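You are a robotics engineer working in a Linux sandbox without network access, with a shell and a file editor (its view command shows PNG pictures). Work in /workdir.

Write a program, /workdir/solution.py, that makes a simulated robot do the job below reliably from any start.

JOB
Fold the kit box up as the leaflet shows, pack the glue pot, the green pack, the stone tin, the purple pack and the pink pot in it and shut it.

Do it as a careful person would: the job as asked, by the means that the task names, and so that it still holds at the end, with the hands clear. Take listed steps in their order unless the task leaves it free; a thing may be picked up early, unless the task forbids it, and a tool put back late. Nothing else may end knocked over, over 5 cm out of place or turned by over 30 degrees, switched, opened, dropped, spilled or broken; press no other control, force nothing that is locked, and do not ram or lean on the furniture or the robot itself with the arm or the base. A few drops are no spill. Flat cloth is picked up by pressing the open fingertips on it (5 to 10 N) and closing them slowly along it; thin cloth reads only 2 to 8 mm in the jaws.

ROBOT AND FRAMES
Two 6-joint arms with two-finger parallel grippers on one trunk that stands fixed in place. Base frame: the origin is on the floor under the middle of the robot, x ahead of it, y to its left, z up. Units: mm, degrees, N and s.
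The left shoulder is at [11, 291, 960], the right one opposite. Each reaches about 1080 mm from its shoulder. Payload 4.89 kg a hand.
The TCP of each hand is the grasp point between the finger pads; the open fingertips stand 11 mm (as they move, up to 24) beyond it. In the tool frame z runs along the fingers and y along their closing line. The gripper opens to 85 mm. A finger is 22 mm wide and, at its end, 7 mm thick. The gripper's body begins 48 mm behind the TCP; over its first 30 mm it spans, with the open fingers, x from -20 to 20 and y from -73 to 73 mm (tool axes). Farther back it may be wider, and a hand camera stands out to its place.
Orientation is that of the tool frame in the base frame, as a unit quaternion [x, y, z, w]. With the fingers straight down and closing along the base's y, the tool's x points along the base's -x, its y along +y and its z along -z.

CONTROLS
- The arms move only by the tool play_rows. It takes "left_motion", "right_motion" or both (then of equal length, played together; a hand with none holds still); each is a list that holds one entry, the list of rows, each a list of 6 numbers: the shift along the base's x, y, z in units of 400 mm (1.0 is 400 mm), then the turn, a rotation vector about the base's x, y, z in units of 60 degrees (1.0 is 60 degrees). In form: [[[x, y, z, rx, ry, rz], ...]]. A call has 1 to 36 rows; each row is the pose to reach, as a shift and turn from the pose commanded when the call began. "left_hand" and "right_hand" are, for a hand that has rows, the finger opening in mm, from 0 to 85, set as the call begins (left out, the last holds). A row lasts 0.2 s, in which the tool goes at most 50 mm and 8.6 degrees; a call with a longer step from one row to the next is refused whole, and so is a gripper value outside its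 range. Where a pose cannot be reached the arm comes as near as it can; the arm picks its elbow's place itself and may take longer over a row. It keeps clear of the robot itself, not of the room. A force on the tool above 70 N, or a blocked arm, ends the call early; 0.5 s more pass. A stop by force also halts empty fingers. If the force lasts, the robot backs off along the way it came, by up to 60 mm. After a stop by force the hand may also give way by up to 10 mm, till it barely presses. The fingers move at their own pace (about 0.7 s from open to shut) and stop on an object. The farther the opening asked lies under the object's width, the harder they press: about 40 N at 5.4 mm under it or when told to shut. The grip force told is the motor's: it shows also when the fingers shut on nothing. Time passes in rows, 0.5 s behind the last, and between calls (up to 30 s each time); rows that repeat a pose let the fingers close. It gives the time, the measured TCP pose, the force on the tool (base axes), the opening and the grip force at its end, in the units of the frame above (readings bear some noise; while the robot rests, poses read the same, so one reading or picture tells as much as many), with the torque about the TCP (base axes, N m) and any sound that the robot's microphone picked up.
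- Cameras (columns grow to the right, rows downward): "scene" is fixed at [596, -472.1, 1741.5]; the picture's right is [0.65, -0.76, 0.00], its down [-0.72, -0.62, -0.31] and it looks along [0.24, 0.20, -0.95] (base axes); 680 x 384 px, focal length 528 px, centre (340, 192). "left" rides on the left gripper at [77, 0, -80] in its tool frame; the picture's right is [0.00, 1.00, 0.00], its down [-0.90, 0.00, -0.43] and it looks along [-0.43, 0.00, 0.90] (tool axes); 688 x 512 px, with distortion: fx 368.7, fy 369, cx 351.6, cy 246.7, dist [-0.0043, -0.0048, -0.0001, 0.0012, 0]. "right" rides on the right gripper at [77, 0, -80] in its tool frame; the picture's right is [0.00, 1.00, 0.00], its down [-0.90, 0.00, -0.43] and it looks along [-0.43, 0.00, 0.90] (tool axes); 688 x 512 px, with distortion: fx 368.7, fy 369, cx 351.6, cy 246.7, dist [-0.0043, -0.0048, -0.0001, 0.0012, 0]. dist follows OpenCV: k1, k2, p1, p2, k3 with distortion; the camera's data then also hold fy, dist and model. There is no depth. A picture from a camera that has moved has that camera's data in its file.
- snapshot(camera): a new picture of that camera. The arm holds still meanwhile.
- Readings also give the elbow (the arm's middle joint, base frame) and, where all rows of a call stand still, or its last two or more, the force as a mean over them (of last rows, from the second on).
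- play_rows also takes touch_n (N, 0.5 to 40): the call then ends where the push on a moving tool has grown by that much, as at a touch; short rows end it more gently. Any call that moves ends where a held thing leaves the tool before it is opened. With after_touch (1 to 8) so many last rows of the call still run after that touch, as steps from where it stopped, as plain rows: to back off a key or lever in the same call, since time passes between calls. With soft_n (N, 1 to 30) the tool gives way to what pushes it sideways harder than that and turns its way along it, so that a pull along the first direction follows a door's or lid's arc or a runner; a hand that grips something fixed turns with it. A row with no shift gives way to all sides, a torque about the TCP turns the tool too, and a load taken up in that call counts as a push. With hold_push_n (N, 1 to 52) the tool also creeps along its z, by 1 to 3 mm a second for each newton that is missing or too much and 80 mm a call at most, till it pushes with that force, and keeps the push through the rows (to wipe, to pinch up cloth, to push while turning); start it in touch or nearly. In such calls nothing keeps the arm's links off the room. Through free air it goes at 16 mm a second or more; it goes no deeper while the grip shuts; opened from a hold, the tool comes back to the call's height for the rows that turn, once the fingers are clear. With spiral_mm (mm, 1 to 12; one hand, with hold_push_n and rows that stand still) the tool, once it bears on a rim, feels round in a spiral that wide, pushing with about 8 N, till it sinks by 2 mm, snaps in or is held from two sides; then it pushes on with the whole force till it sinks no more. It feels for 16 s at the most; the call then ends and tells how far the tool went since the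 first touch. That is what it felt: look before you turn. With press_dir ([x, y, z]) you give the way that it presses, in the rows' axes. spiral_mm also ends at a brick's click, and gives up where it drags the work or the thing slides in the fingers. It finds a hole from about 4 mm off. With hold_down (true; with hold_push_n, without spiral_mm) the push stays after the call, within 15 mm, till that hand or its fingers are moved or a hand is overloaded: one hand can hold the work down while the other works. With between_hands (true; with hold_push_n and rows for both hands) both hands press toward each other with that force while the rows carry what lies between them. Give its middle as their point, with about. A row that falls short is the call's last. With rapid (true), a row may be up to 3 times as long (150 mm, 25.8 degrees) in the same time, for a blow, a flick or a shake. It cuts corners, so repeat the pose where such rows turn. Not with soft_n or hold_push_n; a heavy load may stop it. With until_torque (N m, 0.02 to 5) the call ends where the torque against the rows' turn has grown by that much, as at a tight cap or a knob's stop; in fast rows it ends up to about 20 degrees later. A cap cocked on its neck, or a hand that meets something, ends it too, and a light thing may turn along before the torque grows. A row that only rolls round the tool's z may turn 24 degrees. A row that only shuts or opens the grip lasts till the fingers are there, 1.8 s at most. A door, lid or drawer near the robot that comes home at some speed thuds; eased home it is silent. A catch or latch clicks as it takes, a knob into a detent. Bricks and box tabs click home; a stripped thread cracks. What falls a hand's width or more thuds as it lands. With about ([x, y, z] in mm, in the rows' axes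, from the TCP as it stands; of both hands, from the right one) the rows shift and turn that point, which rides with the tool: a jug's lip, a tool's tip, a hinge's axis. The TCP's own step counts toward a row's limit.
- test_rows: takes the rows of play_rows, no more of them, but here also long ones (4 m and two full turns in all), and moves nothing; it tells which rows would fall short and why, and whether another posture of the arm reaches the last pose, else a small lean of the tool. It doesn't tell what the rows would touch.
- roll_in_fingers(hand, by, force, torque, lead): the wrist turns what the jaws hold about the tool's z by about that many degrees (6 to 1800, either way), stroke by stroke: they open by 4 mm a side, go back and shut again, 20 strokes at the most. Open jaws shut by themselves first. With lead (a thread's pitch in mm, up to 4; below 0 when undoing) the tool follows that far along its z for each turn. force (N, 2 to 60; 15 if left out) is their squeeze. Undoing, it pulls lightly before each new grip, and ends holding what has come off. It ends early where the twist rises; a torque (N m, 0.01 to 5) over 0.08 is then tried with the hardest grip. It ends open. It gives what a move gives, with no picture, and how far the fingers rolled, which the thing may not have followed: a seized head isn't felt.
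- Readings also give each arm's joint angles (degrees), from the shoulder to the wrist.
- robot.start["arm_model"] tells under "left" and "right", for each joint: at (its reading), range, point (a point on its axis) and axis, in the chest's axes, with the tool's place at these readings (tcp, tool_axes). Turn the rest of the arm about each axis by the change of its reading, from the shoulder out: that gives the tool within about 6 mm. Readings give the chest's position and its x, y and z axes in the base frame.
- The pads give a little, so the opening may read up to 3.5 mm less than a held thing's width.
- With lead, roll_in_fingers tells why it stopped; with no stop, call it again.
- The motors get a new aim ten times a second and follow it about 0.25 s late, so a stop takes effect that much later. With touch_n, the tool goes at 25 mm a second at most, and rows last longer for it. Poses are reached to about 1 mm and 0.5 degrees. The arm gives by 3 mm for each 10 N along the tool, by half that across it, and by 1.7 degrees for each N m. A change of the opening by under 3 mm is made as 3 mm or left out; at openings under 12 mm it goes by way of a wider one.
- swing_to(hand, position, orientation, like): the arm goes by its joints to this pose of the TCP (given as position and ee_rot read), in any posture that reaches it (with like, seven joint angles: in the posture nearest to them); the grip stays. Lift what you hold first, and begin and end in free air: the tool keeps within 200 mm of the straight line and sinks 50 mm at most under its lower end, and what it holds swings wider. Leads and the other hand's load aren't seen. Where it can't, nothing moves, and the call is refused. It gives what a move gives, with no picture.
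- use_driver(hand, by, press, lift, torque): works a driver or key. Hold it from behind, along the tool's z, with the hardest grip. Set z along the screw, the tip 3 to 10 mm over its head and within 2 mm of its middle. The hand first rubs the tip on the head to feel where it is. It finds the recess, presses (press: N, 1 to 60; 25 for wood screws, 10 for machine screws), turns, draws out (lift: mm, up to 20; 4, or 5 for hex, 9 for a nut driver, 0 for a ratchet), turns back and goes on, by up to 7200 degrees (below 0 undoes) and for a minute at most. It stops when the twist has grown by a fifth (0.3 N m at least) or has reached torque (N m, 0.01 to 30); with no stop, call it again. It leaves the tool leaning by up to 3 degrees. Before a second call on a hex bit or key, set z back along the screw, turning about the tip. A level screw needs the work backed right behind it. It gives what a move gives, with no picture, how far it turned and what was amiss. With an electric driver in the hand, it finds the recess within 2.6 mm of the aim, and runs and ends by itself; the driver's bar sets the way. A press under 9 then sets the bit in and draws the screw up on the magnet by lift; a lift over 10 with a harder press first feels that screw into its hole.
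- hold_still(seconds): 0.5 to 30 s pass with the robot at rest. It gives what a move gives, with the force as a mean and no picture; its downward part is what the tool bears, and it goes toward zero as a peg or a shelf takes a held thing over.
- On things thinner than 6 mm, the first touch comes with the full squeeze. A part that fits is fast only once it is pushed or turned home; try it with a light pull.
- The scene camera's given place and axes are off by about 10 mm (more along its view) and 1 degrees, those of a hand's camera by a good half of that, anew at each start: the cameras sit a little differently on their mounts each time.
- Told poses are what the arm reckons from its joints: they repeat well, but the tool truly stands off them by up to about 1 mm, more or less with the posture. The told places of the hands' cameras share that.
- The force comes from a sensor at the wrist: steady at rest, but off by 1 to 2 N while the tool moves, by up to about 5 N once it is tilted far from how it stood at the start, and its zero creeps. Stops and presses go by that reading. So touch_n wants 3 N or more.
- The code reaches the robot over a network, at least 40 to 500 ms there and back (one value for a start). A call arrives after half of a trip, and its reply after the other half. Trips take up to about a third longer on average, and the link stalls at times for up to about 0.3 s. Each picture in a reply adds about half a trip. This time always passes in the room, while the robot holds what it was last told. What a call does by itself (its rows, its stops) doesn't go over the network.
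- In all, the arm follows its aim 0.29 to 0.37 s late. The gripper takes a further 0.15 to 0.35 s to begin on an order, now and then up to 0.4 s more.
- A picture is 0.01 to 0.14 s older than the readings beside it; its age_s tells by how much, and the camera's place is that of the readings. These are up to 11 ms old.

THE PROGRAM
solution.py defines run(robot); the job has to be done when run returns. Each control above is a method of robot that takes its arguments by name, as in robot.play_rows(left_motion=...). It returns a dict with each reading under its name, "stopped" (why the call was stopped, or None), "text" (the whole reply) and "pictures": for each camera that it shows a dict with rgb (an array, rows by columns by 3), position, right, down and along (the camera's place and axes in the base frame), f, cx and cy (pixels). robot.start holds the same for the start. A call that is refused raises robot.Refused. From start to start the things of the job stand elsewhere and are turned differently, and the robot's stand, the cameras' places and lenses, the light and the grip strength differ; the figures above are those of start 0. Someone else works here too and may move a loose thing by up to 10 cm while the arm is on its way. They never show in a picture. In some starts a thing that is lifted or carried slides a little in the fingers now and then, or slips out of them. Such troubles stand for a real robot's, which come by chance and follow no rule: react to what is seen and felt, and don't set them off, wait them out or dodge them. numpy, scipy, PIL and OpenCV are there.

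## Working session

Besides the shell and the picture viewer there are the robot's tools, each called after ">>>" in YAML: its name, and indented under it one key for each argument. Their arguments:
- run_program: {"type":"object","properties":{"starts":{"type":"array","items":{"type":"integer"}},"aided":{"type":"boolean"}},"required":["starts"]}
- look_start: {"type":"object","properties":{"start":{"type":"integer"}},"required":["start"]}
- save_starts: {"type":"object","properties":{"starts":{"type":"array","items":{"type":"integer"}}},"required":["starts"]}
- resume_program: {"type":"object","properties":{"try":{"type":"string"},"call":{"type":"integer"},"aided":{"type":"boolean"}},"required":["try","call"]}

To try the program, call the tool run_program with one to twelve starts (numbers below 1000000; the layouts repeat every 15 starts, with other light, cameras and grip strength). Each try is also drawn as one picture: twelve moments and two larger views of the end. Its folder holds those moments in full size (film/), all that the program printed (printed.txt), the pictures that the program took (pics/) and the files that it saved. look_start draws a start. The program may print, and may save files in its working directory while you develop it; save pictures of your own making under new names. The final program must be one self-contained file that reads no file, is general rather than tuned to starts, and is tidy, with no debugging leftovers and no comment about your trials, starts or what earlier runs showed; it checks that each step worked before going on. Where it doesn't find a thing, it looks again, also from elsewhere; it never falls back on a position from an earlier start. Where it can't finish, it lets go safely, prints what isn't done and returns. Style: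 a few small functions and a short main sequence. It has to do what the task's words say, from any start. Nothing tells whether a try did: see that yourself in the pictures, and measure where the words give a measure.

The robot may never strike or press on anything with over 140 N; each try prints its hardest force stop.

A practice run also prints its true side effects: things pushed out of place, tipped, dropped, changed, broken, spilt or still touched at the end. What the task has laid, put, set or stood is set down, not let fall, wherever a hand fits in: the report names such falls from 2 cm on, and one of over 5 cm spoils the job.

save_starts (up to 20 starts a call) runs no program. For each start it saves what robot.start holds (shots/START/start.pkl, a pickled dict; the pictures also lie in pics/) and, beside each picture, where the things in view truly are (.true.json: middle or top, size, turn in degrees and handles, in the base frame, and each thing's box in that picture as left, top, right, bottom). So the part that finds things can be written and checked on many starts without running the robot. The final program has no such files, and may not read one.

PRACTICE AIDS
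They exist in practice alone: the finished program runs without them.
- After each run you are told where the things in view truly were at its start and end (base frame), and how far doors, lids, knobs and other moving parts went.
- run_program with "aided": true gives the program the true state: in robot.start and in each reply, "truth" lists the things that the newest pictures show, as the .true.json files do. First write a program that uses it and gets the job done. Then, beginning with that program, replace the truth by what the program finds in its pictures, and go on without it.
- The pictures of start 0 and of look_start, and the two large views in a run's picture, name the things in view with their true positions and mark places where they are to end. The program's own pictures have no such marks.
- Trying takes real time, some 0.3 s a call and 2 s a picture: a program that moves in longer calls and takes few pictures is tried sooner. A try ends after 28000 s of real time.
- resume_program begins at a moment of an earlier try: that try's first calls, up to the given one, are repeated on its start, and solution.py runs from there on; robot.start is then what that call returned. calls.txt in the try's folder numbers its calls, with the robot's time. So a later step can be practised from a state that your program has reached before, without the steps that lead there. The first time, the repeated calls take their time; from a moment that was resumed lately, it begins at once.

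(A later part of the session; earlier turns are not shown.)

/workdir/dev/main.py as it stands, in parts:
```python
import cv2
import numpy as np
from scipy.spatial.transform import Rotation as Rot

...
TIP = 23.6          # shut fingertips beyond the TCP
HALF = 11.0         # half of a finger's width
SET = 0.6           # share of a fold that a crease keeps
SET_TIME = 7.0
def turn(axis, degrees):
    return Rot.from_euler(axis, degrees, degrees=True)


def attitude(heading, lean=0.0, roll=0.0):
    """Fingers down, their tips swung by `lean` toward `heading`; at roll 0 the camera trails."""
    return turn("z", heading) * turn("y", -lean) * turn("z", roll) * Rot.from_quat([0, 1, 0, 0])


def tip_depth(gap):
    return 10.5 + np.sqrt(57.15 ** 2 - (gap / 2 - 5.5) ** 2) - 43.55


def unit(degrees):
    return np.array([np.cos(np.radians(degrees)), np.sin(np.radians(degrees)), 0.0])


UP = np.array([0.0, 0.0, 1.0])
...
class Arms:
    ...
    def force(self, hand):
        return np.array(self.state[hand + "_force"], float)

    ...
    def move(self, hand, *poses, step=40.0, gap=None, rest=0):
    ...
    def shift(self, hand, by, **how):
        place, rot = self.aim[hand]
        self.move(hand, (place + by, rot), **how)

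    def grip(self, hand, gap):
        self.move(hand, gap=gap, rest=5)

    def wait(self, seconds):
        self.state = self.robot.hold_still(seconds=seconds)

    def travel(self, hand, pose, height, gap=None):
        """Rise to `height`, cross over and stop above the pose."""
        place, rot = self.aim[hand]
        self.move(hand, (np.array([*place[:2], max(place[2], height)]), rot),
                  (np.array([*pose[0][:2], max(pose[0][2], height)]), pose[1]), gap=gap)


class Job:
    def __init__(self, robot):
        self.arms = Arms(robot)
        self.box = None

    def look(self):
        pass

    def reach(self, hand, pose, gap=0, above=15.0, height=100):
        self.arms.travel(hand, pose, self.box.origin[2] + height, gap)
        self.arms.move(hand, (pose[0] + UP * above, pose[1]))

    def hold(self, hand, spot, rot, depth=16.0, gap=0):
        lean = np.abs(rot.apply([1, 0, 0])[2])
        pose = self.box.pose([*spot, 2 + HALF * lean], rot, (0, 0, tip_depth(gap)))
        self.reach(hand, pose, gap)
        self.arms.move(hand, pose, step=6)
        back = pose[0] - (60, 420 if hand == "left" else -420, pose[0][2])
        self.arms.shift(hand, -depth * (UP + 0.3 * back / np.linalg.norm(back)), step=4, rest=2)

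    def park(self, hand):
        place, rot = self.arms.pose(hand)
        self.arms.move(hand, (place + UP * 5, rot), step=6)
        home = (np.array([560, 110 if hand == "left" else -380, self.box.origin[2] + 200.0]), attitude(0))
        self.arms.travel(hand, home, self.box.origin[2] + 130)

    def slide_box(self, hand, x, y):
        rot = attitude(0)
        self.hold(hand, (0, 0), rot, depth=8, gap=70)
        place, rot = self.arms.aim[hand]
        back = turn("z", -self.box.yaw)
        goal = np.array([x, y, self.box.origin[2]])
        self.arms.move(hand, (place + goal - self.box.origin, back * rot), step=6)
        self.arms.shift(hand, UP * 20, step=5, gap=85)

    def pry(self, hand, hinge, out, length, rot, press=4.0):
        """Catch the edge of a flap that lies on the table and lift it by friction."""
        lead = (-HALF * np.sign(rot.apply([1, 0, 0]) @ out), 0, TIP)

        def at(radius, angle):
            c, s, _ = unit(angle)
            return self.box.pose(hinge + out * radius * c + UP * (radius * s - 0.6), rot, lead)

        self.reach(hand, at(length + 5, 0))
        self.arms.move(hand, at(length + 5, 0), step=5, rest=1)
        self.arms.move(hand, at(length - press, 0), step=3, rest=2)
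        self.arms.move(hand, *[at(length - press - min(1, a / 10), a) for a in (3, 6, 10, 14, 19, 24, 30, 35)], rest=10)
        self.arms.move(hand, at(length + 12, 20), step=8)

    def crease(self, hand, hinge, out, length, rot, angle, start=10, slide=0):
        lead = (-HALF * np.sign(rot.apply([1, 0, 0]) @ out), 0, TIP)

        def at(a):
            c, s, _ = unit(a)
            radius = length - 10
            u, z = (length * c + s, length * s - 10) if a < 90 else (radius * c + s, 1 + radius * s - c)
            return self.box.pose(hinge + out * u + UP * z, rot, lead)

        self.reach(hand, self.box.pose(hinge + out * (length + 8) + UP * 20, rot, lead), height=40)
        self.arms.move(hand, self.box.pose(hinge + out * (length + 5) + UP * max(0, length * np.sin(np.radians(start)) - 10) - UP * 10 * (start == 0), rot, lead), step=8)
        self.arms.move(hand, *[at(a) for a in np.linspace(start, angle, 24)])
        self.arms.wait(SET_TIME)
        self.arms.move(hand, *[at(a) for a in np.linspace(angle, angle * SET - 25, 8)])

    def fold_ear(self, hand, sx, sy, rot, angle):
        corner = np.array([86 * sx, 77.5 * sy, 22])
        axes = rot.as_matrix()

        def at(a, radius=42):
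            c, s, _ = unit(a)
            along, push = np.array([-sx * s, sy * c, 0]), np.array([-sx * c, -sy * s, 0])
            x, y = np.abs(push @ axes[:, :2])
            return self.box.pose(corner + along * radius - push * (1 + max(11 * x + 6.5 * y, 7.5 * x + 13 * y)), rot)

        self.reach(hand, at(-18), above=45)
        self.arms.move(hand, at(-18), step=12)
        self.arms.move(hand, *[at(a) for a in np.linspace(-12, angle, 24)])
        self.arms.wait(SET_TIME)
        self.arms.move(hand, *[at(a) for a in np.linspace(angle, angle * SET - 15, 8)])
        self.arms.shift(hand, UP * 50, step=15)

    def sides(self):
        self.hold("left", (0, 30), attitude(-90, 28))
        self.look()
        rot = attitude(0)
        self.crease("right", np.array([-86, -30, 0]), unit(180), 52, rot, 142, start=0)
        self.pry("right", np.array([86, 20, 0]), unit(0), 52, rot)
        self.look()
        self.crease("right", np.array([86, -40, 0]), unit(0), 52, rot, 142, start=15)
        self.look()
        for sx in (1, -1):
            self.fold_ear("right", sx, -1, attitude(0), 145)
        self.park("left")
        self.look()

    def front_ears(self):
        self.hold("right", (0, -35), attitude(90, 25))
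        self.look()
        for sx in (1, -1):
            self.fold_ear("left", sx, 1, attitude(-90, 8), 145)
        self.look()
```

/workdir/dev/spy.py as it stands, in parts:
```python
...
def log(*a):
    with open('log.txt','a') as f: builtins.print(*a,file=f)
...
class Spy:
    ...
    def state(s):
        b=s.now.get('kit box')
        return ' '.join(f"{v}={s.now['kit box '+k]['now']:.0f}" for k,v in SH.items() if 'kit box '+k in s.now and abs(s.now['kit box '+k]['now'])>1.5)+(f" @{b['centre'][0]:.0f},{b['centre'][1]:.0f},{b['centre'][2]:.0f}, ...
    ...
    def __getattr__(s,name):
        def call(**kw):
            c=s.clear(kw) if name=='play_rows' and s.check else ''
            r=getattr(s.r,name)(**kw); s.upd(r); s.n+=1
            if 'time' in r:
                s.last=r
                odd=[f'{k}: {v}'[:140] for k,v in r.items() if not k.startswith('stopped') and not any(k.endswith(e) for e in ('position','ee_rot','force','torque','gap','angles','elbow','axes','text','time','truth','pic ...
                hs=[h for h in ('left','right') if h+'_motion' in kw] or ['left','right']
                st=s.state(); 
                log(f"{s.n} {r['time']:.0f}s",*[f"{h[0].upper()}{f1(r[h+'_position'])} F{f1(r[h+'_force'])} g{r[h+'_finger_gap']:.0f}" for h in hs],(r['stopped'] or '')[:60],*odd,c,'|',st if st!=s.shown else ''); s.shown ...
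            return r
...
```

```bash
cd /workdir && python3 - <<'E'
s=open('dev/main.py').read()
s=s[:s.index('class Job:')]
s=s.replace('''    def travel(self''','''    def press(self, hand, newtons):
        """Press down and keep pressing while the other hand works."""
        back = self.aim[hand][0] * (-1, -1, 0) + (60, 420 if hand == "left" else -420, 0)
        way = 0.25 * back / np.linalg.norm(back) - UP
        self.state = self.robot.play_rows(**{hand + "_motion": [[[0.0] * 6] * 8]}, hold_push_n=newtons, hold_down=True,
                                          press_dir=(way / np.linalg.norm(way)).tolist())

    def let_up(self, hand):
        self.shift(hand, UP * 60, step=8, rest=1)
        self.aim[hand] = self.pose(hand)[0], self.aim[hand][1]

    def travel(self''')
s+='''class Job:
    def __init__(self, robot):
        self.arms = Arms(robot)
        self.box = None

    def look(self):
        pass

    def reach(self, hand, pose, gap=0, above=15.0, height=100):
        self.arms.travel(hand, pose, self.box.origin[2] + height, gap)
        self.arms.move(hand, (pose[0] + UP * above, pose[1]))

    def hold(self, hand, spot, rot, newtons=45, gap=0):
        lean = np.abs(rot.apply([1, 0, 0])[2])
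        pose = self.box.pose([*spot, 2 + HALF * lean], rot, (0, 0, tip_depth(gap)))
        self.reach(hand, pose, gap)
        self.arms.move(hand, pose, step=6)
        self.arms.press(hand, newtons)

    def park(self, hand):
        home = (np.array([560, 110 if hand == "left" else -380, self.box.origin[2] + 200.0]), attitude(0))
        self.arms.travel(hand, home, self.box.origin[2] + 130)

    def slide_box(self, hand, x, y):
        pose = self.box.pose([0, 0, 2], attitude(0), (0, 0, tip_depth(70)))
        self.reach(hand, pose, 70)
        self.arms.move(hand, (pose[0] - UP * 8, pose[1]), step=5, rest=1)
        place, rot = self.arms.aim[hand]
        back = turn("z", -self.box.yaw)
        goal = np.array([x, y, self.box.origin[2]])
        self.arms.move(hand, (place + goal - self.box.origin, back * rot), step=6)
        self.arms.shift(hand, UP * 20, step=5, gap=85)

    def on_flap(self, flap, rot, u, z):
        """The pose that has the finger's leading edge `u` outside the flap's hinge and `z` over the table."""
        hinge, out, _ = flap
        lead = (-HALF * np.sign(rot.apply([1, 0, 0]) @ out), 0, TIP)
        return self.box.pose(np.array([*hinge, 0]) + out * u + UP * z, rot, lead)

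    def pry(self, hand, flap, rot, angle=45):
        """Catch the edge of a flap that lies on the table and lift it by friction."""
        length, out = flap[2], self.box.rot.apply(flap[1])
        for squeeze in (15, 18, 21, 24):
            self.reach(hand, self.on_flap(flap, rot, length + 8, 0), height=50)
            self.arms.move(hand, self.on_flap(flap, rot, length + 8, -2), step=5)
            for radius in length - np.arange(2, 14, 2):
                self.arms.move(hand, self.on_flap(flap, rot, radius, -2), step=4, rest=1)
                if self.arms.force(hand) @ out > 6:
                    break
            radius -= (squeeze - self.arms.force(hand) @ out) / 3
            arc = [(radius - a / 15) * unit(a) for a in (0, 3, 6, 10, 14, 19, 24, 30, 37, angle)]
            self.arms.move(hand, *[self.on_flap(flap, rot, u, z - 2) for u, z, _ in arc], rest=10)
            caught = self.arms.force(hand) @ (out + UP) > 5
            u, z, _ = (length + 10) * unit(angle)
            self.arms.move(hand, self.on_flap(flap, rot, u, z), self.on_flap(flap, rot, length + 10, z), step=8)
            if caught:
                return
        raise RuntimeError("pry")

    def crease(self, hand, flap, rot, angle, start=17):
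        length = flap[2]

        def at(a):
            c, s, _ = unit(a)
            if a < 90:
                return self.on_flap(flap, rot, length * c + s - 2 * c, length * s - 12)
            return self.on_flap(flap, rot, (length - 12) * c + s, 1 + (length - 12) * s - c)

        self.arms.move(hand, self.on_flap(flap, rot, length + 8, 30), self.on_flap(flap, rot, length + 8, 3), step=12)
        self.arms.move(hand, *[at(a) for a in np.linspace(start, angle, 24)])
        self.arms.wait(SET_TIME)
        self.arms.move(hand, *[at(a) for a in np.linspace(angle, angle * SET - 25, 8)])

    def fold_ear(self, hand, sx, sy, rot, angle):
        corner = np.array([86 * sx, 77.5 * sy, 22])
        axes = rot.as_matrix()

        def at(a, radius=42):
            c, s, _ = unit(a)
            along, push = np.array([-sx * s, sy * c, 0]), np.array([-sx * c, -sy * s, 0])
            x, y = np.abs(push @ axes[:, :2])
            return self.box.pose(corner + along * radius - push * (1 + max(11 * x + 6.5 * y, 7.5 * x + 13 * y)), rot)

        self.reach(hand, at(-18), above=45)
        self.arms.move(hand, at(-18), step=12)
        self.arms.move(hand, *[at(a) for a in np.linspace(-12, angle, 24)])
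        self.arms.wait(SET_TIME)
        self.arms.move(hand, *[at(a) for a in np.linspace(angle, angle * SET - 15, 8)])
        self.arms.shift(hand, UP * 50, step=15)

    def sides(self):
        rot = attitude(0)
        for sx in (1, -1):
            self.look()
            self.hold("left", (-22 * sx, 20), attitude(-90, 28))
            out = unit(90 - 90 * sx)
            self.pry("right", ((86 * sx, 20), out, 51.5), rot)
            self.look()
            self.crease("right", ((86 * sx, -45), out, 51.5), rot, 142)
            self.look()
            self.arms.let_up("left")
            self.arms.travel("right", self.box.pose((0, -200, 100), rot), 860)

    def back_ears(self):
        self.look()
        self.hold("left", (0, 35), attitude(-90, 28))
        for sx in (1, -1):
            self.fold_ear("right", sx, -1, attitude(0), 145)
            self.look()
        self.arms.let_up("left")
        self.park("left")

    def front_ears(self):
        self.look()
        self.hold("right", (0, -35), attitude(90, 25))
        for sx in (1, -1):
            self.fold_ear("left", sx, 1, attitude(-90, 8), 145)
            self.look()
'''
open('dev/main.py','w').write(s)
s=open('dev/spy.py').read()
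s=s.replace("'pictures',' of'))","'pictures',' of','pressing with'))")
open('dev/spy.py','w').write(s)
E
cat > solution.py <<'E'
import sys; sys.path.insert(0,'/workdir/dev')
import main, aid
from spy import *
main.Job.look=aid.truth_look
def run(robot):
    j=main.Job(Spy(robot)); j.look()
    j.sides(); j.back_ears(); j.front_ears()
E
```

```text
(no output)
```

>>> resume_program:
  try: "runs/015_start7"
  call: 9
  aided: true

```text
start 7: the program ran to its end; ended at 216 s after 83 calls; force stops 0; side effects: kit box is still touched; picture: runs/018_start7/film.png
truly, at the start (base frame, mm): kit box middle [762.0, -203.0, 741.0], turned 178.0 degrees; glue pot middle [957.0, -94.0, 756.0], turned -161.0 degrees; kit box inside top [762.0, -204.0, 742.0], turned 178.0 degrees; green pack middle [986.0, -201.0, 750.0], turned -113.0 degrees; stone tin middle [951.0, -314.0, 750.0], turned 17.0 degrees; purple pack middle [934.0, -426.0, 751.0], turned 91.0 degrees; pink pot middle [998.0, -401.0, 753.0], turned -7.0 degrees; kit box right back ear middle [646.0, -306.0, 741.0], turned to 0.0 degrees (shut 90.0, open 0.0); kit box right lid wing middle [652.0, -412.0, 741.0], turned to 0.0 degrees (shut 90.0, open 0.0); kit box right side middle [649.0, -199.0, 741.0], turned to -0.0 degrees (shut 90.0, open 0.0); kit box right front ear middle [653.0, -92.0, 741.0], turned to -0.0 degrees (shut 90.0, open 0.0); brown tray middle [730.0, 153.0, 751.0], turned -90.0 degrees; kit box inner wall middle [767.0, -38.0, 741.0], turned to -0.0 degrees (shut 90.0, open 0.0); kit box wall top middle [766.0, -67.0, 741.0], turned to -0.0 degrees (shut 90.0, open 0.0); kit box lid middle [755.0, -412.0, 741.0], turned to 0.0 degrees (shut 90.0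, open 0.0); kit box back wall middle [758.0, -310.0, 741.0], turned to -0.0 degrees (shut 90.0, open 0.0)
truly, at the end (base frame, mm): kit box middle [688.0, -199.0, 741.0], turned -179.0 degrees; glue pot middle [957.0, -94.0, 756.0], turned -161.0 degrees; kit box inside top [688.0, -200.0, 742.0], turned -179.0 degrees; green pack middle [986.0, -201.0, 750.0], turned -113.0 degrees; stone tin middle [951.0, -314.0, 750.0], turned 17.0 degrees; purple pack middle [934.0, -426.0, 751.0], turned 91.0 degrees; pink pot middle [998.0, -401.0, 753.0], turned -7.0 degrees; kit box back wall middle [690.0, -306.0, 741.0], turned to 0.0 degrees (shut 90.0, open 0.0); kit box right front ear middle [624.0, -118.0, 772.0], turned to 80.7 degrees (shut 90.0, open 0.0); kit box right back ear middle [627.0, -282.0, 772.0], turned to 81.8 degrees (shut 90.0, open 0.0); kit box left back ear middle [753.0, -279.0, 773.0], turned to 82.0 degrees (shut 90.0, open 0.0); kit box right side middle [597.0, -201.0, 767.0], turned to 79.8 degrees (shut 90.0, open 0.0); kit box left side middle [779.0, -197.0, 767.0], turned to 78.5 degrees (shut 90.0, open 0.0); kit box front wall middle [685.0, -92.0, 741.0], turned to 0.0 degrees (shut 90.0, open 0.0); kit box wall top middle [685.0, -63.0, 741.0], turned to -0.0 degrees (shut 90.0, open 0.0); kit box inner wall middle [684.0, -34.0, 741.0], turned to -0.0 degrees (shut 90.0, open 0.0)
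truly, parts that move: kit box right back ear turns from 90 (shut) to 0 (open) degrees: 0 at the start, -9.6 to 139.7 on the way, 81.8 at the end; kit box right lid wing turns from 90 (shut) to 0 (open) degrees: 0 at the start, 0 to 0 on the way, 0 at the end; kit box right side turns from 90 (shut) to 0 (open) degrees: -0 at the start, -0.1 to 140.6 on the way, 79.8 at the end; kit box right front ear turns from 90 (shut) to 0 (open) degrees: -0 at the start, -9.6 to 137.8 on the way, 80.7 at the end; kit box inner wall turns from 90 (shut) to 0 (open) degrees: -0 at the start, -0 to -0 on the way, -0 at the end; kit box wall top turns from 90 (shut) to 0 (open) degrees: -0 at the start, -0 to -0 on the way, -0 at the end; kit box lid turns from 90 (shut) to 0 (open) degrees: 0 at the start, 0 to 0 on the way, -0 at the end; kit box back wall turns from 90 (shut) to 0 (open) degrees: -0 at the start, -0 to -0 on the way, 0 at the end
```

```bash
cd /workdir && cat runs/018*/log.txt | cut -c1-170
```

```text
look [699.0 -208.6 0.8]  @699,-208,741,1,t0
look [699.0 -208.6 0.8]  @699,-208,741,1,t0
3 20s L[676.2 -177.0 839.9] F[0.5 -0.4 0.3] g0   |  @699,-208,741,1,t0
4 21s L[676.1 -177.1 783.5] F[-0.7 0.5 0.5] g0   | 
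5 22s L[676.4 -176.9 768.8] F[-0.7 0.4 3.8] g0   | 
6 24s L[675.9 -176.1 768.2] F[2.5 -6.0 44.7] g0   | 
7 29s R[854.5 -185.3 790.0] F[0.0 0.1 -0.1] g0   | 
8 30s R[855.1 -185.6 778.3] F[-0.4 -0.3 0.0] g0   | 
9 32s R[855.5 -185.9 763.5] F[-0.6 -0.7 3.3] g0   | 
10 33s R[848.1 -186.3 763.2] F[8.7 -1.1 2.2] g0   | 
11 38s R[832.6 -186.6 800.7] F[14.7 0.1 10.0] g0   | LS=45 @698,-208,741,1,t0
12 40s R[857.3 -186.0 807.2] F[0.1 -0.3 -0.6] g0   | LS=20 @698,-208,741,1,t0
look [698.4 -208.3 0.9] LS=20 @698,-208,741,1,t0
14 42s R[856.3 -250.4 766.8] F[1.1 0.0 0.1] g0   | 
15 48s R[767.3 -252.0 791.7] F[6.2 -0.7 3.1] g0   | LS=138 LF=-4 LB=-4 @698,-208,741,1,t0
16 55s L[675.2 -175.6 767.9] F[-0.1 -3.6 45.0] g0 R[766.8 -252.1 790.9] F[4.6 -0.9 2.6] g0   | LS=139 LF=-7 LB=-7 @698,-208,741,1,t0
17 58s R[822.1 -251.2 796.5] F[0.0 -0.2 -0.4] g0   | LS=82 @698,-208,741,1,t0
look [698.0 -208.1 0.7] LS=82 @698,-208,741,1,t0
19 60s L[671.2 -172.7 801.4] F[0.0 0.7 0.3] g0   | LS=82 @695,-205,741,1,t0
20 63s R[701.1 -407.1 862.9] F[0.1 -0.1 -0.5] g0  WALL11 | 
look [695.2 -204.9 0.7] LS=82 @695,-205,741,1,t0
22 64s L[717.4 -173.7 841.1] F[-0.7 -0.3 0.6] g0  WALL11 | 
23 66s L[717.2 -173.5 783.8] F[-0.8 0.5 0.4] g0  WALL11 | 
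24 67s L[717.4 -173.4 768.9] F[-0.5 -0.1 1.1] g0  WALL11 | 
25 69s L[716.7 -172.6 767.9] F[1.0 -5.6 45.6] g0  WALL11 | 
26 72s R[538.6 -185.8 790.2] F[0.5 0.0 -0.1] g0   | 
27 73s R[538.7 -186.1 778.8] F[-0.3 0.3 -0.7] g0   | 
28 75s R[538.9 -186.0 761.7] F[0.0 0.7 0.4] g0   | 
29 76s R[546.1 -186.4 762.2] F[-9.2 -2.6 3.0] g0   | 
30 81s R[560.7 -185.9 798.3] F[-22.2 -2.0 16.2] g0   | RS=43 LS=82 @696,-204,741,1,t0
31 83s R[537.3 -187.1 807.5] F[0.4 0.2 -1.0] g0   | RS=19 LS=82 @696,-204,741,1,t0
look [696.0 -204.5 0.9] RS=19 LS=82 @696,-204,741,1,t0
33 85s R[541.1 -251.4 766.8] F[-0.1 0.1 -0.1] g0   | 
34 91s R[629.8 -250.2 791.3] F[-5.3 0.7 5.0] g0   | RS=140 LS=82 RF=-6 RB=-6 @696,-204,741,1,t0
35 98s L[717.0 -171.8 768.1] F[3.5 -4.9 44.9] g0 R[630.2 -250.2 791.0] F[-3.9 1.0 4.0] g0   | RS=141 LS=82 RF=-10 RB=-10 @696,-204,741,1,t0
36 101s R[575.0 -250.5 796.2] F[0.2 0.5 -0.4] g0   | RS=83 LS=82 @696,-204,741,1,t0
look [696.0 -204.5 0.9] RS=83 LS=82 @696,-204,741,1,t0
38 103s L[712.3 -168.9 800.7] F[-1.0 -0.1 0.0] g0   | RS=83 LS=82 @692,-201,741,1,t0
39 106s R[699.4 -404.3 863.2] F[0.1 0.2 -0.3] g0  WALL13 | 
look [691.8 -201.1 1.3] RS=83 LS=82 @692,-201,741,1,t0
41 107s L[690.4 -154.7 839.6] F[0.1 -0.2 0.2] g0  WALL13 | 
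42 108s L[690.5 -154.9 783.0] F[-0.6 -0.1 0.7] g0  WALL13 | 
43 110s L[690.5 -154.4 768.7] F[-0.7 0.5 1.8] g0  WALL13 | 
44 112s L[689.9 -154.0 768.0] F[2.3 -6.1 45.3] g0  WALL13 | 
45 114s R[806.6 -312.5 840.5] F[-0.2 0.1 0.1] g0   | 
46 116s R[806.8 -311.8 830.7] F[0.1 -0.8 -0.1] g0   | 
47 118s R[806.2 -311.9 785.4] F[0.9 1.0 -0.2] g0   | 
48 123s R[742.9 -251.3 786.4] F[-0.4 -0.3 -0.6] g0   | RS=83 LS=81 LB=140 @692,-201,741,1,t0
49 131s L[689.8 -153.7 768.0] F[1.8 -5.1 45.6] g0 R[742.8 -251.3 786.5] F[-0.5 -0.2 -0.8] g0   | RS=83 LS=80 LB=139 @692,-201,741,1,t0
50 133s R[745.8 -305.4 785.7] F[-0.2 0.2 -0.3] g0   | RS=83 LS=79 LB=82 @692,-201,741,1,t0
51 134s R[745.2 -305.2 835.8] F[0.2 0.2 -0.6] g0   | 
look [691.6 -200.7 1.0] RS=83 LS=79 LB=82 @692,-201,741,1,t0
53 136s R[582.0 -315.8 839.9] F[0.1 0.4 -0.4] g0   | RS=83 LS=79 @692,-201,741,1,t0
54 137s R[581.8 -315.7 831.0] F[0.2 0.6 -0.5] g0   | 
55 139s R[582.4 -315.5 785.9] F[0.5 0.3 -0.3] g0   | 
56 144s R[643.1 -252.9 785.6] F[-0.3 0.4 0.0] g0   | RS=81 LS=79 RB=140 LB=82 @692,-200,741,1,t0
57 152s L[689.6 -153.1 767.9] F[1.4 -4.0 45.6] g0 R[643.2 -253.0 785.8] F[-0.2 0.8 0.0] g0   | RS=81 LS=79 RB=139 LB=82 @692,-200,741,1,t0
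58 154s R[642.9 -306.7 785.4] F[0.4 0.4 -0.5] g0   | RS=80 LS=79 RB=82 LB=82 @692,-200,741,1,t0
59 156s R[642.9 -306.3 835.3] F[0.4 0.8 -0.2] g0   | RS=80 LS=79 RB=82 @692,-200,741,1,t0
look [691.6 -200.5 1.0] RS=80 LS=79 RB=82 @692,-200,741,1,t0
61 158s L[685.8 -150.5 802.4] F[-0.3 0.0 0.7] g0   | RS=80 LS=79 RB=82 LB=82 @688,-198,741,1,t0
62 162s L[560.1 110.0 939.9] F[0.1 -0.1 -0.2] g0   | 
look [687.9 -197.9 1.4] RS=80 LS=79 RB=82 LB=82 @688,-198,741,1,t0
64 166s R[689.7 -242.6 840.1] F[1.0 1.3 0.5] g0   | 
65 167s R[689.2 -242.2 783.3] F[1.8 2.1 0.9] g0   | 
66 168s R[689.6 -242.4 768.7] F[1.4 1.8 0.9] g0   | 
67 171s R[688.9 -243.1 767.7] F[1.9 9.0 45.0] g0   | 
68 175s L[798.5 -79.9 839.5] F[-0.3 -0.2 0.3] g0   | 
69 176s L[798.2 -80.2 829.7] F[-0.1 0.1 -0.4] g0   | 
70 177s L[799.0 -79.4 785.2] F[-0.6 0.6 0.5] g0   | 
71 184s L[735.3 -141.4 786.0] F[-0.6 0.6 1.0] g0   | RS=80 LS=79 LF=137 RB=82 LB=82 @688,-198,741,1,t0
72 191s L[735.2 -141.4 785.9] F[-0.6 0.7 0.9] g0 R[688.9 -243.6 767.4] F[1.5 6.8 45.3] g0   | RS=80 LS=79 LF=136 RB=82 LB=82 @688,-198,741,1,t0
73 194s L[735.0 -90.5 785.4] F[-0.6 0.0 -0.2] g0   | RS=80 LS=78 LF=80 RB=82 LB=82 @688,-198,741,1,t0
74 195s L[735.0 -90.5 835.1] F[-1.0 -0.2 -0.1] g0   | 
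look [688.0 -198.3 1.4] RS=80 LS=78 LF=80 RB=82 LB=82 @688,-198,741,1,t0
76 197s L[571.2 -85.3 839.6] F[-0.3 -0.4 0.0] g0   | 
77 198s L[570.9 -85.1 830.1] F[-0.5 0.0 0.4] g0   | 
78 199s L[571.1 -85.3 785.2] F[-0.1 -0.1 0.3] g0   | RS=80 LS=78 RB=82 LB=82 @688,-199,741,1,t0
79 205s L[637.7 -144.0 785.5] F[-0.1 1.3 1.0] g0   | RS=81 LS=78 RF=138 LF=80 RB=82 LB=82 @688,-199,741,1,t0
80 212s L[638.0 -143.9 785.4] F[-0.2 0.8 0.8] g0 R[688.7 -244.1 767.7] F[1.1 6.1 45.3] g0   | RS=81 LS=78 RF=137 LF=80 RB=82 LB=82 @688,-199,741,1,t0
81 215s L[634.5 -92.8 785.1] F[-0.3 -0.2 0.9] g0   | RS=80 LS=78 RF=81 RB=82 LB=82 @688,-199,741,1,t0
82 216s L[634.7 -93.2 834.9] F[0.2 0.2 -0.3] g0   | 
look [688.0 -198.9 1.4] RS=80 LS=78 RF=81 RB=82 LB=82 @688,-199,741,1,t0
```

```bash
cd /workdir && python3 - <<'E'
s=open('dev/main.py').read()
a=s.index('    def press(self'); b=s.index('    def travel(self')
s=s[:a]+'''    def downward(self, hand):
        """The way to press so that the arm's give does not drag the work sideways."""
        back = self.aim[hand][0] * (-1, -1, 0) + (60, 420 if hand == "left" else -420, 0)
        way = 0.16 * back / np.linalg.norm(back) - UP
        return way / np.linalg.norm(way)

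    def press(self, hand, newtons):
        """Press down and keep pressing while the other hand works."""
        self.state = self.robot.play_rows(**{hand + "_motion": [[[0.0] * 6] * 8]}, hold_push_n=newtons, hold_down=True,
                                          press_dir=self.downward(hand).tolist())

    def let_up(self, hand):
        self.shift(hand, -45 * self.downward(hand), step=8, rest=1)
        self.aim[hand] = self.pose(hand)[0], self.aim[hand][1]

'''+s[b:]
s+='''
    def curl_front(self):
        rot, out = attitude(-90), unit(90)
        self.pry("left", ((0, 136), out, 54), rot)
        self.look()
        flap = ((0, 80.5), out, 0)

        def at(wall, fold, inset=12):
            u, z, _ = 53 * unit(wall) + 6 * unit(wall + fold / 2) + (0, 1, 0)
            c, s, _ = unit(wall + fold)
            if wall + fold < 90:
                return self.on_flap(flap, rot, u + 49 * c + s, z + 51 * s - inset)
            return self.on_flap(flap, rot, u + (51 - inset) * c + s, z + (51 - inset) * s - c)

        self.arms.move("left", self.on_flap(flap, rot, 120, 30), self.on_flap(flap, rot, 120, 3), step=12)
        for part in ([(0, b) for b in range(15, 61, 5)], [(a, 60) for a in range(5, 46, 5)], [(a, a + 15) for a in range(50, 91, 5)], [(91, 110), (91, 115)]):
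            self.arms.move("left", *[at(*p) for p in part])
            self.look()
        self.arms.wait(SET_TIME)
        self.arms.move("left", *[at(*p) for p in ((85, 95), (75, 80), (60, 65), (45, 50), (35, 40))], step=10)
        self.arms.shift("left", np.array([0, 20, 50]))
        self.look()

    def lock_front(self):
        def at(u, z, lean, gap):
            rot = attitude(-90, lean, 90)
            side = np.sign(rot.apply([0, 1, 0])[1])
            return self.box.pose((0, 80.5 + u, z), rot, (0, side * gap / 2, tip_depth(gap)))

        self.reach("left", at(50, 25, 45, 85), gap=85, above=50, height=170)
        self.arms.move("left", at(50, 25, 45, 85), step=15)
        self.look()
        self.arms.move("left", at(30, 28, 45, 85), at(15, 36, 45, 85), at(1, 40, 45, 85), step=6)
        self.look()
        for gap in (76, 67, 58, 49, 40):
            self.arms.move("left", at(1, 40, 45, gap), gap=gap, rest=2)
        self.look()
        self.arms.move("left", *[at(1, 40, lean, 40) for lean in (40, 30, 20, 10, 0)], step=6)
        self.look()
        self.arms.move("left", at(1, 14, 0, 40), step=5)
        self.look()
        for gap in (32, 24, 17, 12, 6):
            self.arms.move("left", at(1, 14, 0, gap), gap=gap, rest=3)
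            self.look()
        log(self.arms.state["text"])
        self.arms.grip("left", 25)
        self.look()
        self.arms.shift("left", UP * 70, step=15)
        self.look()
'''
s=s.replace('import cv2\n','import cv2\nfrom spy import log\n')
open('dev/main.py','w').write(s)
E
cat > solution.py <<'E'
import sys; sys.path.insert(0,'/workdir/dev')
import main, aid
from spy import *
main.Job.look=aid.truth_look
def run(robot):
    j=main.Job(Spy(robot)); j.look()
    j.curl_front(); j.lock_front()
E
tail -3 runs/018_start7/calls.txt
```

```text
90 214.7 s play_rows
91 216.2 s play_rows
92 216.2 s snapshot
```

>>> resume_program:
  try: "runs/018_start7"
  call: 92
  aided: true

```text
start 7: the program crashed; ended at 287 s after 51 calls; force stops 0; side effects: kit box is still touched; kit box inner is still touched; picture: runs/019_start7/film.png
truly, at the start (base frame, mm): kit box middle [762.0, -203.0, 741.0], turned 178.0 degrees; glue pot middle [957.0, -94.0, 756.0], turned -161.0 degrees; kit box inside top [762.0, -204.0, 742.0], turned 178.0 degrees; green pack middle [986.0, -201.0, 750.0], turned -113.0 degrees; stone tin middle [951.0, -314.0, 750.0], turned 17.0 degrees; purple pack middle [934.0, -426.0, 751.0], turned 91.0 degrees; pink pot middle [998.0, -401.0, 753.0], turned -7.0 degrees; kit box right back ear middle [646.0, -306.0, 741.0], turned to 0.0 degrees (shut 90.0, open 0.0); kit box right lid wing middle [652.0, -412.0, 741.0], turned to 0.0 degrees (shut 90.0, open 0.0); kit box right side middle [649.0, -199.0, 741.0], turned to -0.0 degrees (shut 90.0, open 0.0); kit box right front ear middle [653.0, -92.0, 741.0], turned to -0.0 degrees (shut 90.0, open 0.0); brown tray middle [730.0, 153.0, 751.0],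 turned -90.0 degrees; kit box inner wall middle [767.0, -38.0, 741.0], turned to -0.0 degrees (shut 90.0, open 0.0); kit box wall top middle [766.0, -67.0, 741.0], turned to -0.0 degrees (shut 90.0, open 0.0); kit box lid middle [755.0, -412.0, 741.0], turned to 0.0 degrees (shut 90.0, open 0.0); kit box back wall middle [758.0, -310.0, 741.0], turned to -0.0 degrees (shut 90.0, open 0.0)
truly, at the end (base frame, mm): kit box middle [688.0, -201.0, 741.0], turned -179.0 degrees; glue pot middle [957.0, -94.0, 756.0], turned -161.0 degrees; kit box inside top [688.0, -203.0, 742.0], turned -179.0 degrees; green pack middle [986.0, -201.0, 750.0], turned -113.0 degrees; stone tin middle [951.0, -314.0, 750.0], turned 17.0 degrees; purple pack middle [934.0, -426.0, 751.0], turned 91.0 degrees; pink pot middle [998.0, -401.0, 753.0], turned -7.0 degrees; kit box inner wall middle [687.0, -124.0, 821.0], turned to 38.3 degrees (shut 90.0, open 0.0); kit box wall top middle [687.0, -112.0, 796.0], turned to 0.0 degrees (shut 90.0, open 0.0); kit box front wall middle [687.0, -116.0, 767.0], turned to 80.9 degrees (shut 90.0, open 0.0); kit box back wall middle [690.0, -308.0, 741.0], turned to 0.0 degrees (shut 90.0, open 0.0); kit box right back ear middle [624.0, -284.0, 774.0], turned to 81.8 degrees (shut 90.0, open 0.0); kit box left back ear middle [755.0, -282.0, 774.0], turned to 82.0 degrees (shut 90.0, open 0.0); kit box right front ear middle [622.0, -123.0, 774.0], turned to 86.8 degrees (shut 90.0, open 0.0); kit box left front ear middle [752.0, -121.0, 774.0], turned to 86.8 degrees (shut 90.0, open 0.0); kit box right side middle [595.0, -203.0, 767.0], turned to 74.5 degrees (shut 90.0, open 0.0)
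truly, parts that move: kit box right back ear turns from 90 (shut) to 0 (open) degrees: 0 at the start, -9.6 to 139.7 on the way, 81.8 at the end; kit box right lid wing turns from 90 (shut) to 0 (open) degrees: 0 at the start, 0 to 0 on the way, 0 at the end; kit box right side turns from 90 (shut) to 0 (open) degrees: -0 at the start, -0.1 to 140.6 on the way, 74.5 at the end; kit box right front ear turns from 90 (shut) to 0 (open) degrees: -0 at the start, -9.6 to 152.9 on the way, 86.8 at the end; kit box inner wall turns from 90 (shut) to 0 (open) degrees: -0 at the start, -0 to 79.1 on the way, 38.3 at the end; kit box wall top turns from 90 (shut) to 0 (open) degrees: -0 at the start, -1.4 to 23.4 on the way, 0 at the end; kit box lid turns from 90 (shut) to 0 (open) degrees: 0 at the start, 0 to 0 on the way, -0 at the end; kit box back wall turns from 90 (shut) to 0 (open) degrees: -0 at the start, -0 to -0 on the way, 0 at the end
Traceback (most recent call last):
  File "solution.py", line 7, in run
    j.curl_front(); j.lock_front()
                    ~~~~~~~~~~~~^^
  File "/workdir/dev/main.py", line 279, in lock_front
    self.arms.shift("left", UP * 70, step=15)
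    ~~~~~~~~~~~~~~~^^^^^^^^^^^^^^^^^^^^^^^^^^
  File "/workdir/dev/main.py", line 84, in shift
    self.move(hand, (place + by, rot), **how)
    ~~~~~~~~~^^^^^^^^^^^^^^^^^^^^^^^^^^^^^^^^
  File "/workdir/dev/main.py", line 80, in move
    raise RuntimeError("stopped")
RuntimeError: stopped
```

```bash
cd /workdir && cat runs/019*/log.txt | cut -c1-200 | grep -v "^look"
```

```text
2 218s L[683.4 10.3 789.6] F[-0.8 -0.3 0.2] g0   | RS=80 LS=78 LF=80 RB=82 LB=82 @688,-199,741,1,t0
3 219s L[683.0 10.2 779.2] F[-0.5 0.6 1.0] g0   | 
4 220s L[683.1 10.0 764.0] F[-2.8 1.8 5.6] g0   | 
5 222s L[683.9 1.5 764.3] F[-1.4 5.5 5.2] g0   | 
6 223s L[683.9 1.2 764.3] F[-1.0 8.7 5.4] g0   | 
7 228s L[684.6 -19.4 793.7] F[-0.6 4.4 1.3] g0   | RS=80 LS=78 LF=80 RB=82 LB=82 WT=14 IW=37 @688,-201,741,1,t0
8 229s L[683.3 11.8 809.0] F[-0.3 -0.1 -0.8] g0   | RS=80 LS=78 RF=81 RB=82 LB=82 IW=16 @688,-201,741,1,t0
10 231s L[682.9 10.4 766.9] F[-0.2 0.1 0.1] g0   | 
11 234s L[683.8 -25.5 800.3] F[-0.1 3.9 1.3] g0   | RS=80 LS=78 RF=81 RB=82 LB=82 FW=4 WT=13 IW=43 @688,-201,741,1,t0
13 236s L[684.9 -79.9 846.4] F[0.1 2.6 0.6] g0   | RS=80 LS=78 RF=81 RB=82 LB=82 FW=51 WT=12 IW=39 @688,-201,741,1,t0
15 239s L[687.0 -151.0 822.5] F[-5.2 9.3 20.9] g0  ARMS23 | RS=76 RF=146 LF=146 RB=82 LB=82 FW=108 WT=19 IW=46 @688,-201,741,1,t0
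17 240s L[687.0 -151.4 821.8] F[-8.1 7.8 31.7] g0   | RS=76 RF=148 LF=148 RB=82 LB=82 FW=109 WT=21 IW=45 @688,-201,741,1,t0
19 248s L[686.9 -151.7 821.0] F[-6.8 6.2 29.7] g0 R[688.9 -246.3 767.7] F[3.4 0.3 43.5] g0   | RS=77 RF=153 LF=153 RB=82 LB=82 FW=109 WT=23 IW=45 @688,-201,741,1,t0
20 252s L[684.4 -49.2 837.8] F[-1.1 -0.3 -0.5] g0   | RS=70 LS=70 RF=91 RB=82 LB=82 FW=62 WT=11 IW=24 @688,-201,741,1,t0
21 253s L[684.3 -29.6 887.0] F[-0.4 -0.1 -0.1] g0   | 
23 256s L[686.3 -93.1 910.9] F[-0.4 -0.1 0.3] g85   | 
24 258s L[685.7 -93.1 852.8] F[0.2 -0.1 0.9] g85   | 
25 259s L[686.5 -93.2 803.2] F[-0.7 -0.3 0.5] g85   | RS=70 RF=91 LF=90 RB=82 LB=82 FW=62 WT=11 IW=24 @688,-201,741,1,t0
27 262s L[687.0 -142.0 817.7] F[1.1 1.8 -0.1] g85   | RS=70 RF=92 LF=92 RB=82 LB=82 FW=88 WT=10 IW=23 @688,-201,741,1,t0
29 263s L[687.1 -136.8 816.7] F[0.3 0.0 0.7] g76   | RS=70 RF=93 LF=93 RB=82 LB=82 FW=89 WT=10 IW=23 @688,-201,741,1,t0
30 264s L[687.1 -131.6 815.5] F[-0.6 0.5 0.1] g68   | RS=70 RF=92 LF=92 RB=82 LB=82 FW=89 WT=10 IW=23 @688,-201,741,1,t0
31 266s L[686.7 -126.3 817.9] F[-1.8 2.1 7.1] g60   | RS=71 RF=91 LF=90 RB=82 LB=82 FW=87 WT=6 IW=26 @688,-201,741,1,t0
32 268s L[686.6 -119.8 819.0] F[-5.3 6.9 13.6] g57   | RS=71 RF=91 LF=90 RB=82 LB=82 FW=80 IW=41 @688,-201,741,1,t0
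33 270s L[686.6 -115.0 817.9] F[-5.8 8.5 15.0] g56   | RS=71 RF=91 LF=90 RB=82 LB=82 FW=75 IW=48 @688,-201,741,1,t0
35 272s L[687.1 -141.0 807.2] F[-1.2 -1.6 7.7] g50  ARMS23 | RS=72 RF=101 LF=101 RB=82 LB=82 FW=87 IW=78 @688,-201,741,1,t0
37 275s L[688.0 -139.3 787.4] F[-5.3 6.2 21.4] g48  ARMS14 | RS=73 RF=102 LF=102 RB=82 LB=82 FW=90 IW=74 @688,-201,741,1,t0
39 276s L[688.1 -137.0 787.6] F[-2.2 0.9 17.9] g48  ARMS21 | RS=73 RF=98 LF=99 RB=82 LB=82 FW=88 IW=76 @688,-201,741,1,t0
41 278s L[687.9 -133.0 787.5] F[-1.4 0.2 16.1] g48   | RS=73 RF=94 LF=94 RB=82 LB=82 FW=84 IW=76 @688,-201,741,1,t0
43 280s L[688.1 -129.9 787.3] F[-1.7 -0.4 15.6] g48   | RS=74 RF=90 LF=90 RB=82 LB=82 FW=80 WT=4 IW=77 @688,-201,741,1,t0
45 281s L[687.9 -128.1 787.1] F[-0.5 -1.6 14.0] g48   | RS=74 RF=87 LF=87 RB=82 LB=82 FW=78 WT=6 IW=77 @688,-201,741,1,t0
47 283s L[687.6 -123.3 785.2] F[-1.6 1.4 12.0] g48   | RS=74 RF=85 LF=85 RB=82 LB=82 FW=73 WT=9 IW=79 @688,-201,741,1,t0
time: 282.8
left_position: [687.6, -123.3, 785.2]
left_ee_rot: [-0.009, 1.0, 0.0, 0.003]
left_force: [-1.6, 1.4, 12.0]
left_mean force: [-1.37, 0.4, 12.38]
left_ft_torque: [0.15, -0.09, 0.02]
left_finger_gap: 48.3
left_finger_force: 26.6
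left_joint angles: [31.6, 58.1, 0.0, 55.7, 114.1, 90.1, 32.6]
left_elbow: [363.9, 225.0, 1184.9]
right_position: [689.0, -246.3, 767.7]
right_ee_rot: [0.701, -0.679, -0.146, -0.161]
right_force: [2.4, 0.6, 44.3]
right_mean force: [2.3, 0.72, 44.31]
right_still pressing with: 45
right_ft_torque: [-0.3, 0.17, 0.09]
right_finger_gap: 0.0
right_finger_force: 31.2
right_joint angles: [-5.8, 38.8, 0.0, 101.5, 138.4, 65.0, -98.0]
right_elbow: [326.0, -439.9, 1291.0]
left joints allow a turn about the tool's z of: [200.0, -140.0]
chest position: [-1.0, 0.6, 960.0]
chest axes: [[1.0, 0.0, 0.0013], [0.0, 1.0, -0.0004], [-0.0013, 0.0004, 1.0]]
49 285s L[687.8 -123.6 786.2] F[-1.3 -0.3 1.5] g48   | RS=74 RF=85 LF=85 RB=82 LB=82 FW=74 WT=9 IW=78 @688,-201,741,1,t0
51 287s L[686.6 -122.8 824.5] F[-0.5 1.2 0.5] g26 stopped in row 4 (left hand): the held thing left the tool;   | RS=74 RF=87 LF=87 RB=82 LB=82 FW=81 IW=38 @688,-201,741,1,t0
```

```bash
cd /workdir && cat > solution.py <<'E'
import sys; sys.path.insert(0,'/workdir/dev')
import main, aid
from main import *
from spy import *
main.Job.look=aid.truth_look
def run(robot):
    j=main.Job(Spy(robot)); j.look(); A=j.arms
    rot,out=attitude(-90),unit(90); flap=((0,137),out,53)
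    hand='left'; length=53
    j.reach(hand, j.on_flap(flap, rot, length + 8, 0), height=50)
    A.move(hand, j.on_flap(flap, rot, length + 8, -1), step=5)
    for radius in length - np.arange(2, 14, 2):
        A.move(hand, j.on_flap(flap, rot, radius, -1), step=4, rest=1)
        if A.force(hand) @ out > 6: break
    radius -= (15 - A.force(hand) @ out) / 3
    for angs in ((0,3,6,10,14,19,24,30,37,45),(52,60,67,75),(82,90),(97,105),(112,120),(127,135),(142,150),(157,165)):
        arc = [(radius - min(a,45) / 15) * unit(a) for a in angs]
        A.move(hand, *[j.on_flap(flap, rot, u, z - 1) for u, z, _ in arc], rest=1); j.look()
    A.wait(7); j.look()
    A.move(hand,*[j.on_flap(flap, rot, *((radius-3)*unit(a))[:2]) for a in (150,130,110,90,70)],step=10)
    A.shift(hand,np.array([0,20,40])); j.look()
E
```

```text
(no output)
```

>>> resume_program:
  try: "runs/018_start7"
  call: 92
  aided: true

```text
start 7: the program ran to its end; ended at 247 s after 27 calls; force stops 0; side effects: kit box is still touched; picture: runs/020_start7/film.png
truly, at the start (base frame, mm): kit box middle [762.0, -203.0, 741.0], turned 178.0 degrees; glue pot middle [957.0, -94.0, 756.0], turned -161.0 degrees; kit box inside top [762.0, -204.0, 742.0], turned 178.0 degrees; green pack middle [986.0, -201.0, 750.0], turned -113.0 degrees; stone tin middle [951.0, -314.0, 750.0], turned 17.0 degrees; purple pack middle [934.0, -426.0, 751.0], turned 91.0 degrees; pink pot middle [998.0, -401.0, 753.0], turned -7.0 degrees; kit box right back ear middle [646.0, -306.0, 741.0], turned to 0.0 degrees (shut 90.0, open 0.0); kit box right lid wing middle [652.0, -412.0, 741.0], turned to 0.0 degrees (shut 90.0, open 0.0); kit box right side middle [649.0, -199.0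, 741.0], turned to -0.0 degrees (shut 90.0, open 0.0); kit box right front ear middle [653.0, -92.0, 741.0], turned to -0.0 degrees (shut 90.0, open 0.0); brown tray middle [730.0, 153.0, 751.0], turned -90.0 degrees; kit box inner wall middle [767.0, -38.0, 741.0], turned to -0.0 degrees (shut 90.0, open 0.0); kit box wall top middle [766.0, -67.0, 741.0], turned to -0.0 degrees (shut 90.0, open 0.0); kit box lid middle [755.0, -412.0, 741.0], turned to 0.0 degrees (shut 90.0, open 0.0); kit box back wall middle [758.0, -310.0, 741.0], turned to -0.0 degrees (shut 90.0, open 0.0)
truly, at the end (base frame, mm): kit box middle [688.0, -201.0, 741.0], turned -179.0 degrees; glue pot middle [957.0, -94.0, 756.0], turned -161.0 degrees; kit box inside top [688.0, -202.0, 742.0], turned -179.0 degrees; green pack middle [986.0, -201.0, 750.0], turned -113.0 degrees; stone tin middle [951.0, -314.0, 750.0], turned 17.0 degrees; purple pack middle [934.0, -426.0, 751.0], turned 91.0 degrees; pink pot middle [998.0, -401.0, 753.0], turned -7.0 degrees; kit box back wall middle [690.0, -308.0, 741.0], turned to 0.0 degrees (shut 90.0, open 0.0); kit box right back ear middle [626.0, -284.0, 773.0], turned to 81.8 degrees (shut 90.0, open 0.0); kit box left back ear middle [754.0, -281.0, 773.0], turned to 82.0 degrees (shut 90.0, open 0.0); kit box inner wall middle [685.0, -65.0, 767.0], turned to 92.3 degrees (shut 90.0, open 0.0); kit box right side middle [596.0, -203.0, 767.0], turned to 77.7 degrees (shut 90.0, open 0.0); kit box left side middle [780.0, -199.0, 767.0], turned to 76.4 degrees (shut 90.0, open 0.0); kit box wall top middle [685.0, -65.0, 742.0], turned to 4.8 degrees (shut 90.0, open 0.0); kit box front wall middle [686.0, -94.0, 741.0], turned to -0.0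 degrees (shut 90.0, open 0.0); kit box left front ear middle [751.0, -117.0, 773.0], turned to 80.1 degrees (shut 90.0, open 0.0)
truly, parts that move: kit box right back ear turns from 90 (shut) to 0 (open) degrees: 0 at the start, 0 to 81.8 on the way, 81.8 at the end; kit box right lid wing turns from 90 (shut) to 0 (open) degrees: 0 at the start, 0 to 0 on the way, 0 at the end; kit box right side turns from 90 (shut) to 0 (open) degrees: -0 at the start, -0 to 79.8 on the way, 77.7 at the end; kit box right front ear turns from 90 (shut) to 0 (open) degrees: -0 at the start, -0 to 81.1 on the way, 80.7 at the end; kit box inner wall turns from 90 (shut) to 0 (open) degrees: -0 at the start, -0 to 155.4 on the way, 92.3 at the end; kit box wall top turns from 90 (shut) to 0 (open) degrees: -0 at the start, -0 to 15.6 on the way, 4.8 at the end; kit box lid turns from 90 (shut) to 0 (open) degrees: 0 at the start, 0 to 0 on the way, 0 at the end; kit box back wall turns from 90 (shut) to 0 (open) degrees: -0 at the start, -0 to -0 on the way, 0 at the end
```

```bash
cd /workdir && cat runs/020*/log.txt | cut -c1-200 | grep -v "^look"
```

```text
2 218s L[683.1 10.1 789.9] F[-0.7 -0.1 0.1] g0   | RS=80 LS=78 LF=80 RB=82 LB=82 @688,-199,741,1,t0
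3 219s L[683.0 10.1 778.9] F[-0.5 0.4 0.3] g0   | 
4 220s L[683.3 9.8 763.9] F[-1.3 0.4 3.6] g0   | 
5 222s L[683.4 1.3 764.0] F[0.1 5.2 3.0] g0   | 
6 223s L[683.5 1.0 764.0] F[-1.8 11.3 3.9] g0   | 
7 226s L[684.6 -13.8 799.4] F[-3.5 18.2 12.1] g0   | RS=80 LS=78 LF=80 RB=82 LB=82 WT=10 IW=32 @688,-201,741,1,t0
9 228s L[685.2 -40.7 805.9] F[-0.4 2.1 0.0] g0   | RS=80 LS=78 LF=80 RB=82 LB=82 FW=7 WT=10 IW=61 @688,-201,741,1,t0
11 229s L[685.0 -52.6 807.3] F[-0.6 3.6 1.4] g0   | RS=80 RF=81 LF=80 RB=82 LB=82 FW=8 WT=12 IW=72 @688,-201,741,1,t0
13 230s L[685.0 -63.3 805.9] F[-0.5 3.1 0.0] g0   | RS=80 RF=81 LF=80 RB=82 LB=82 FW=9 WT=12 IW=91 @688,-201,741,1,t0
15 232s L[685.2 -74.9 801.4] F[-0.5 2.7 0.9] g0   | RS=80 RF=81 LF=80 RB=82 LB=82 FW=10 WT=12 IW=112 @688,-201,741,1,t0
17 233s L[685.2 -84.2 794.9] F[-0.5 2.3 1.0] g0   | RS=80 RF=81 LF=80 RB=82 LB=82 FW=5 WT=10 IW=131 @688,-201,741,1,t0
19 234s L[685.4 -91.3 785.3] F[-0.1 1.7 2.1] g0   | RS=80 RF=81 LF=80 RB=82 LB=82 WT=10 IW=146 @688,-201,741,1,t0
21 236s L[686.0 -96.0 775.4] F[-0.6 1.8 2.6] g0   | RS=80 RF=81 LF=80 RB=82 LB=82 WT=15 IW=155 @688,-201,741,1,t0
23 243s L[686.0 -96.2 775.4] F[-0.7 1.4 1.7] g0 R[688.8 -245.8 767.7] F[1.6 0.7 45.2] g0   | RS=80 RF=81 LF=80 RB=82 LB=82 WT=16 IW=155 @688,-201,741,1,t0
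25 246s L[684.0 -37.6 805.8] F[-0.2 -0.1 0.0] g0   | RS=78 LS=76 RF=81 RB=82 LB=82 WT=5 IW=92 @688,-201,741,1,t0
26 247s L[684.3 -17.5 845.6] F[-0.7 -0.2 -0.2] g0   | RS=78 LS=76 LF=80 RB=82 LB=82 WT=5 IW=92 @688,-201,741,1,t0
```

```bash
cd /workdir && cat > solution.py <<'E'
import sys; sys.path.insert(0,'/workdir/dev')
import main, aid
from main import *
from spy import *
main.Job.look=aid.truth_look
def run(robot):
    j=main.Job(Spy(robot)); j.look(); A=j.arms; self=j
    rot,out=attitude(-90),unit(90); flap=((0,80.5),out,59.5)
    A.shift('left',np.array([0,15,0]))
    j.pry('left',flap,rot); j.look()
    j.crease('left',flap,rot,90); j.look()
    A.shift('left',np.array([0,20,10]))
    def at(u, z, lean, gap):
        rot = attitude(-90, lean, 90)
        side = np.sign(rot.apply([0, 1, 0])[1])
        return self.box.pose((0, 80.5 + u, z), rot, (0, side * gap / 2, tip_depth(gap)))
    G=32
    self.reach("left", at(65, 38, 50, G), gap=G, above=30, height=120)
    A.move("left", at(65, 38, 50, G), step=15); j.look()
    A.move("left", at(30, 38, 50, G), step=6); j.look()
    A.move("left", at(15, 40, 50, G), step=6); j.look()
    A.move("left", at(1, 41, 50, G), step=6); j.look()
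    A.move("left", at(1, 41, 25, G), step=6); j.look()
    A.move("left", at(1, 41, 0, G), step=6); j.look()
    A.move("left", at(1, 28, 0, G), step=5); j.look()
    A.move("left", at(1, 18, 0, G), step=5); j.look()
    for gap,z in ((24,15),(17,13),(12,12),(6,12)):
        A.move("left", at(1, z, 0, gap), gap=gap, rest=3); j.look()
    log(A.state["text"][:700])
    A.grip("left", 25); j.look()
    A.shift("left", UP * 70, step=15,gap=30); j.look()
E
tail -2 runs/020_start7/calls.txt
```

```text
118 247.2 s play_rows
119 247.3 s snapshot
```

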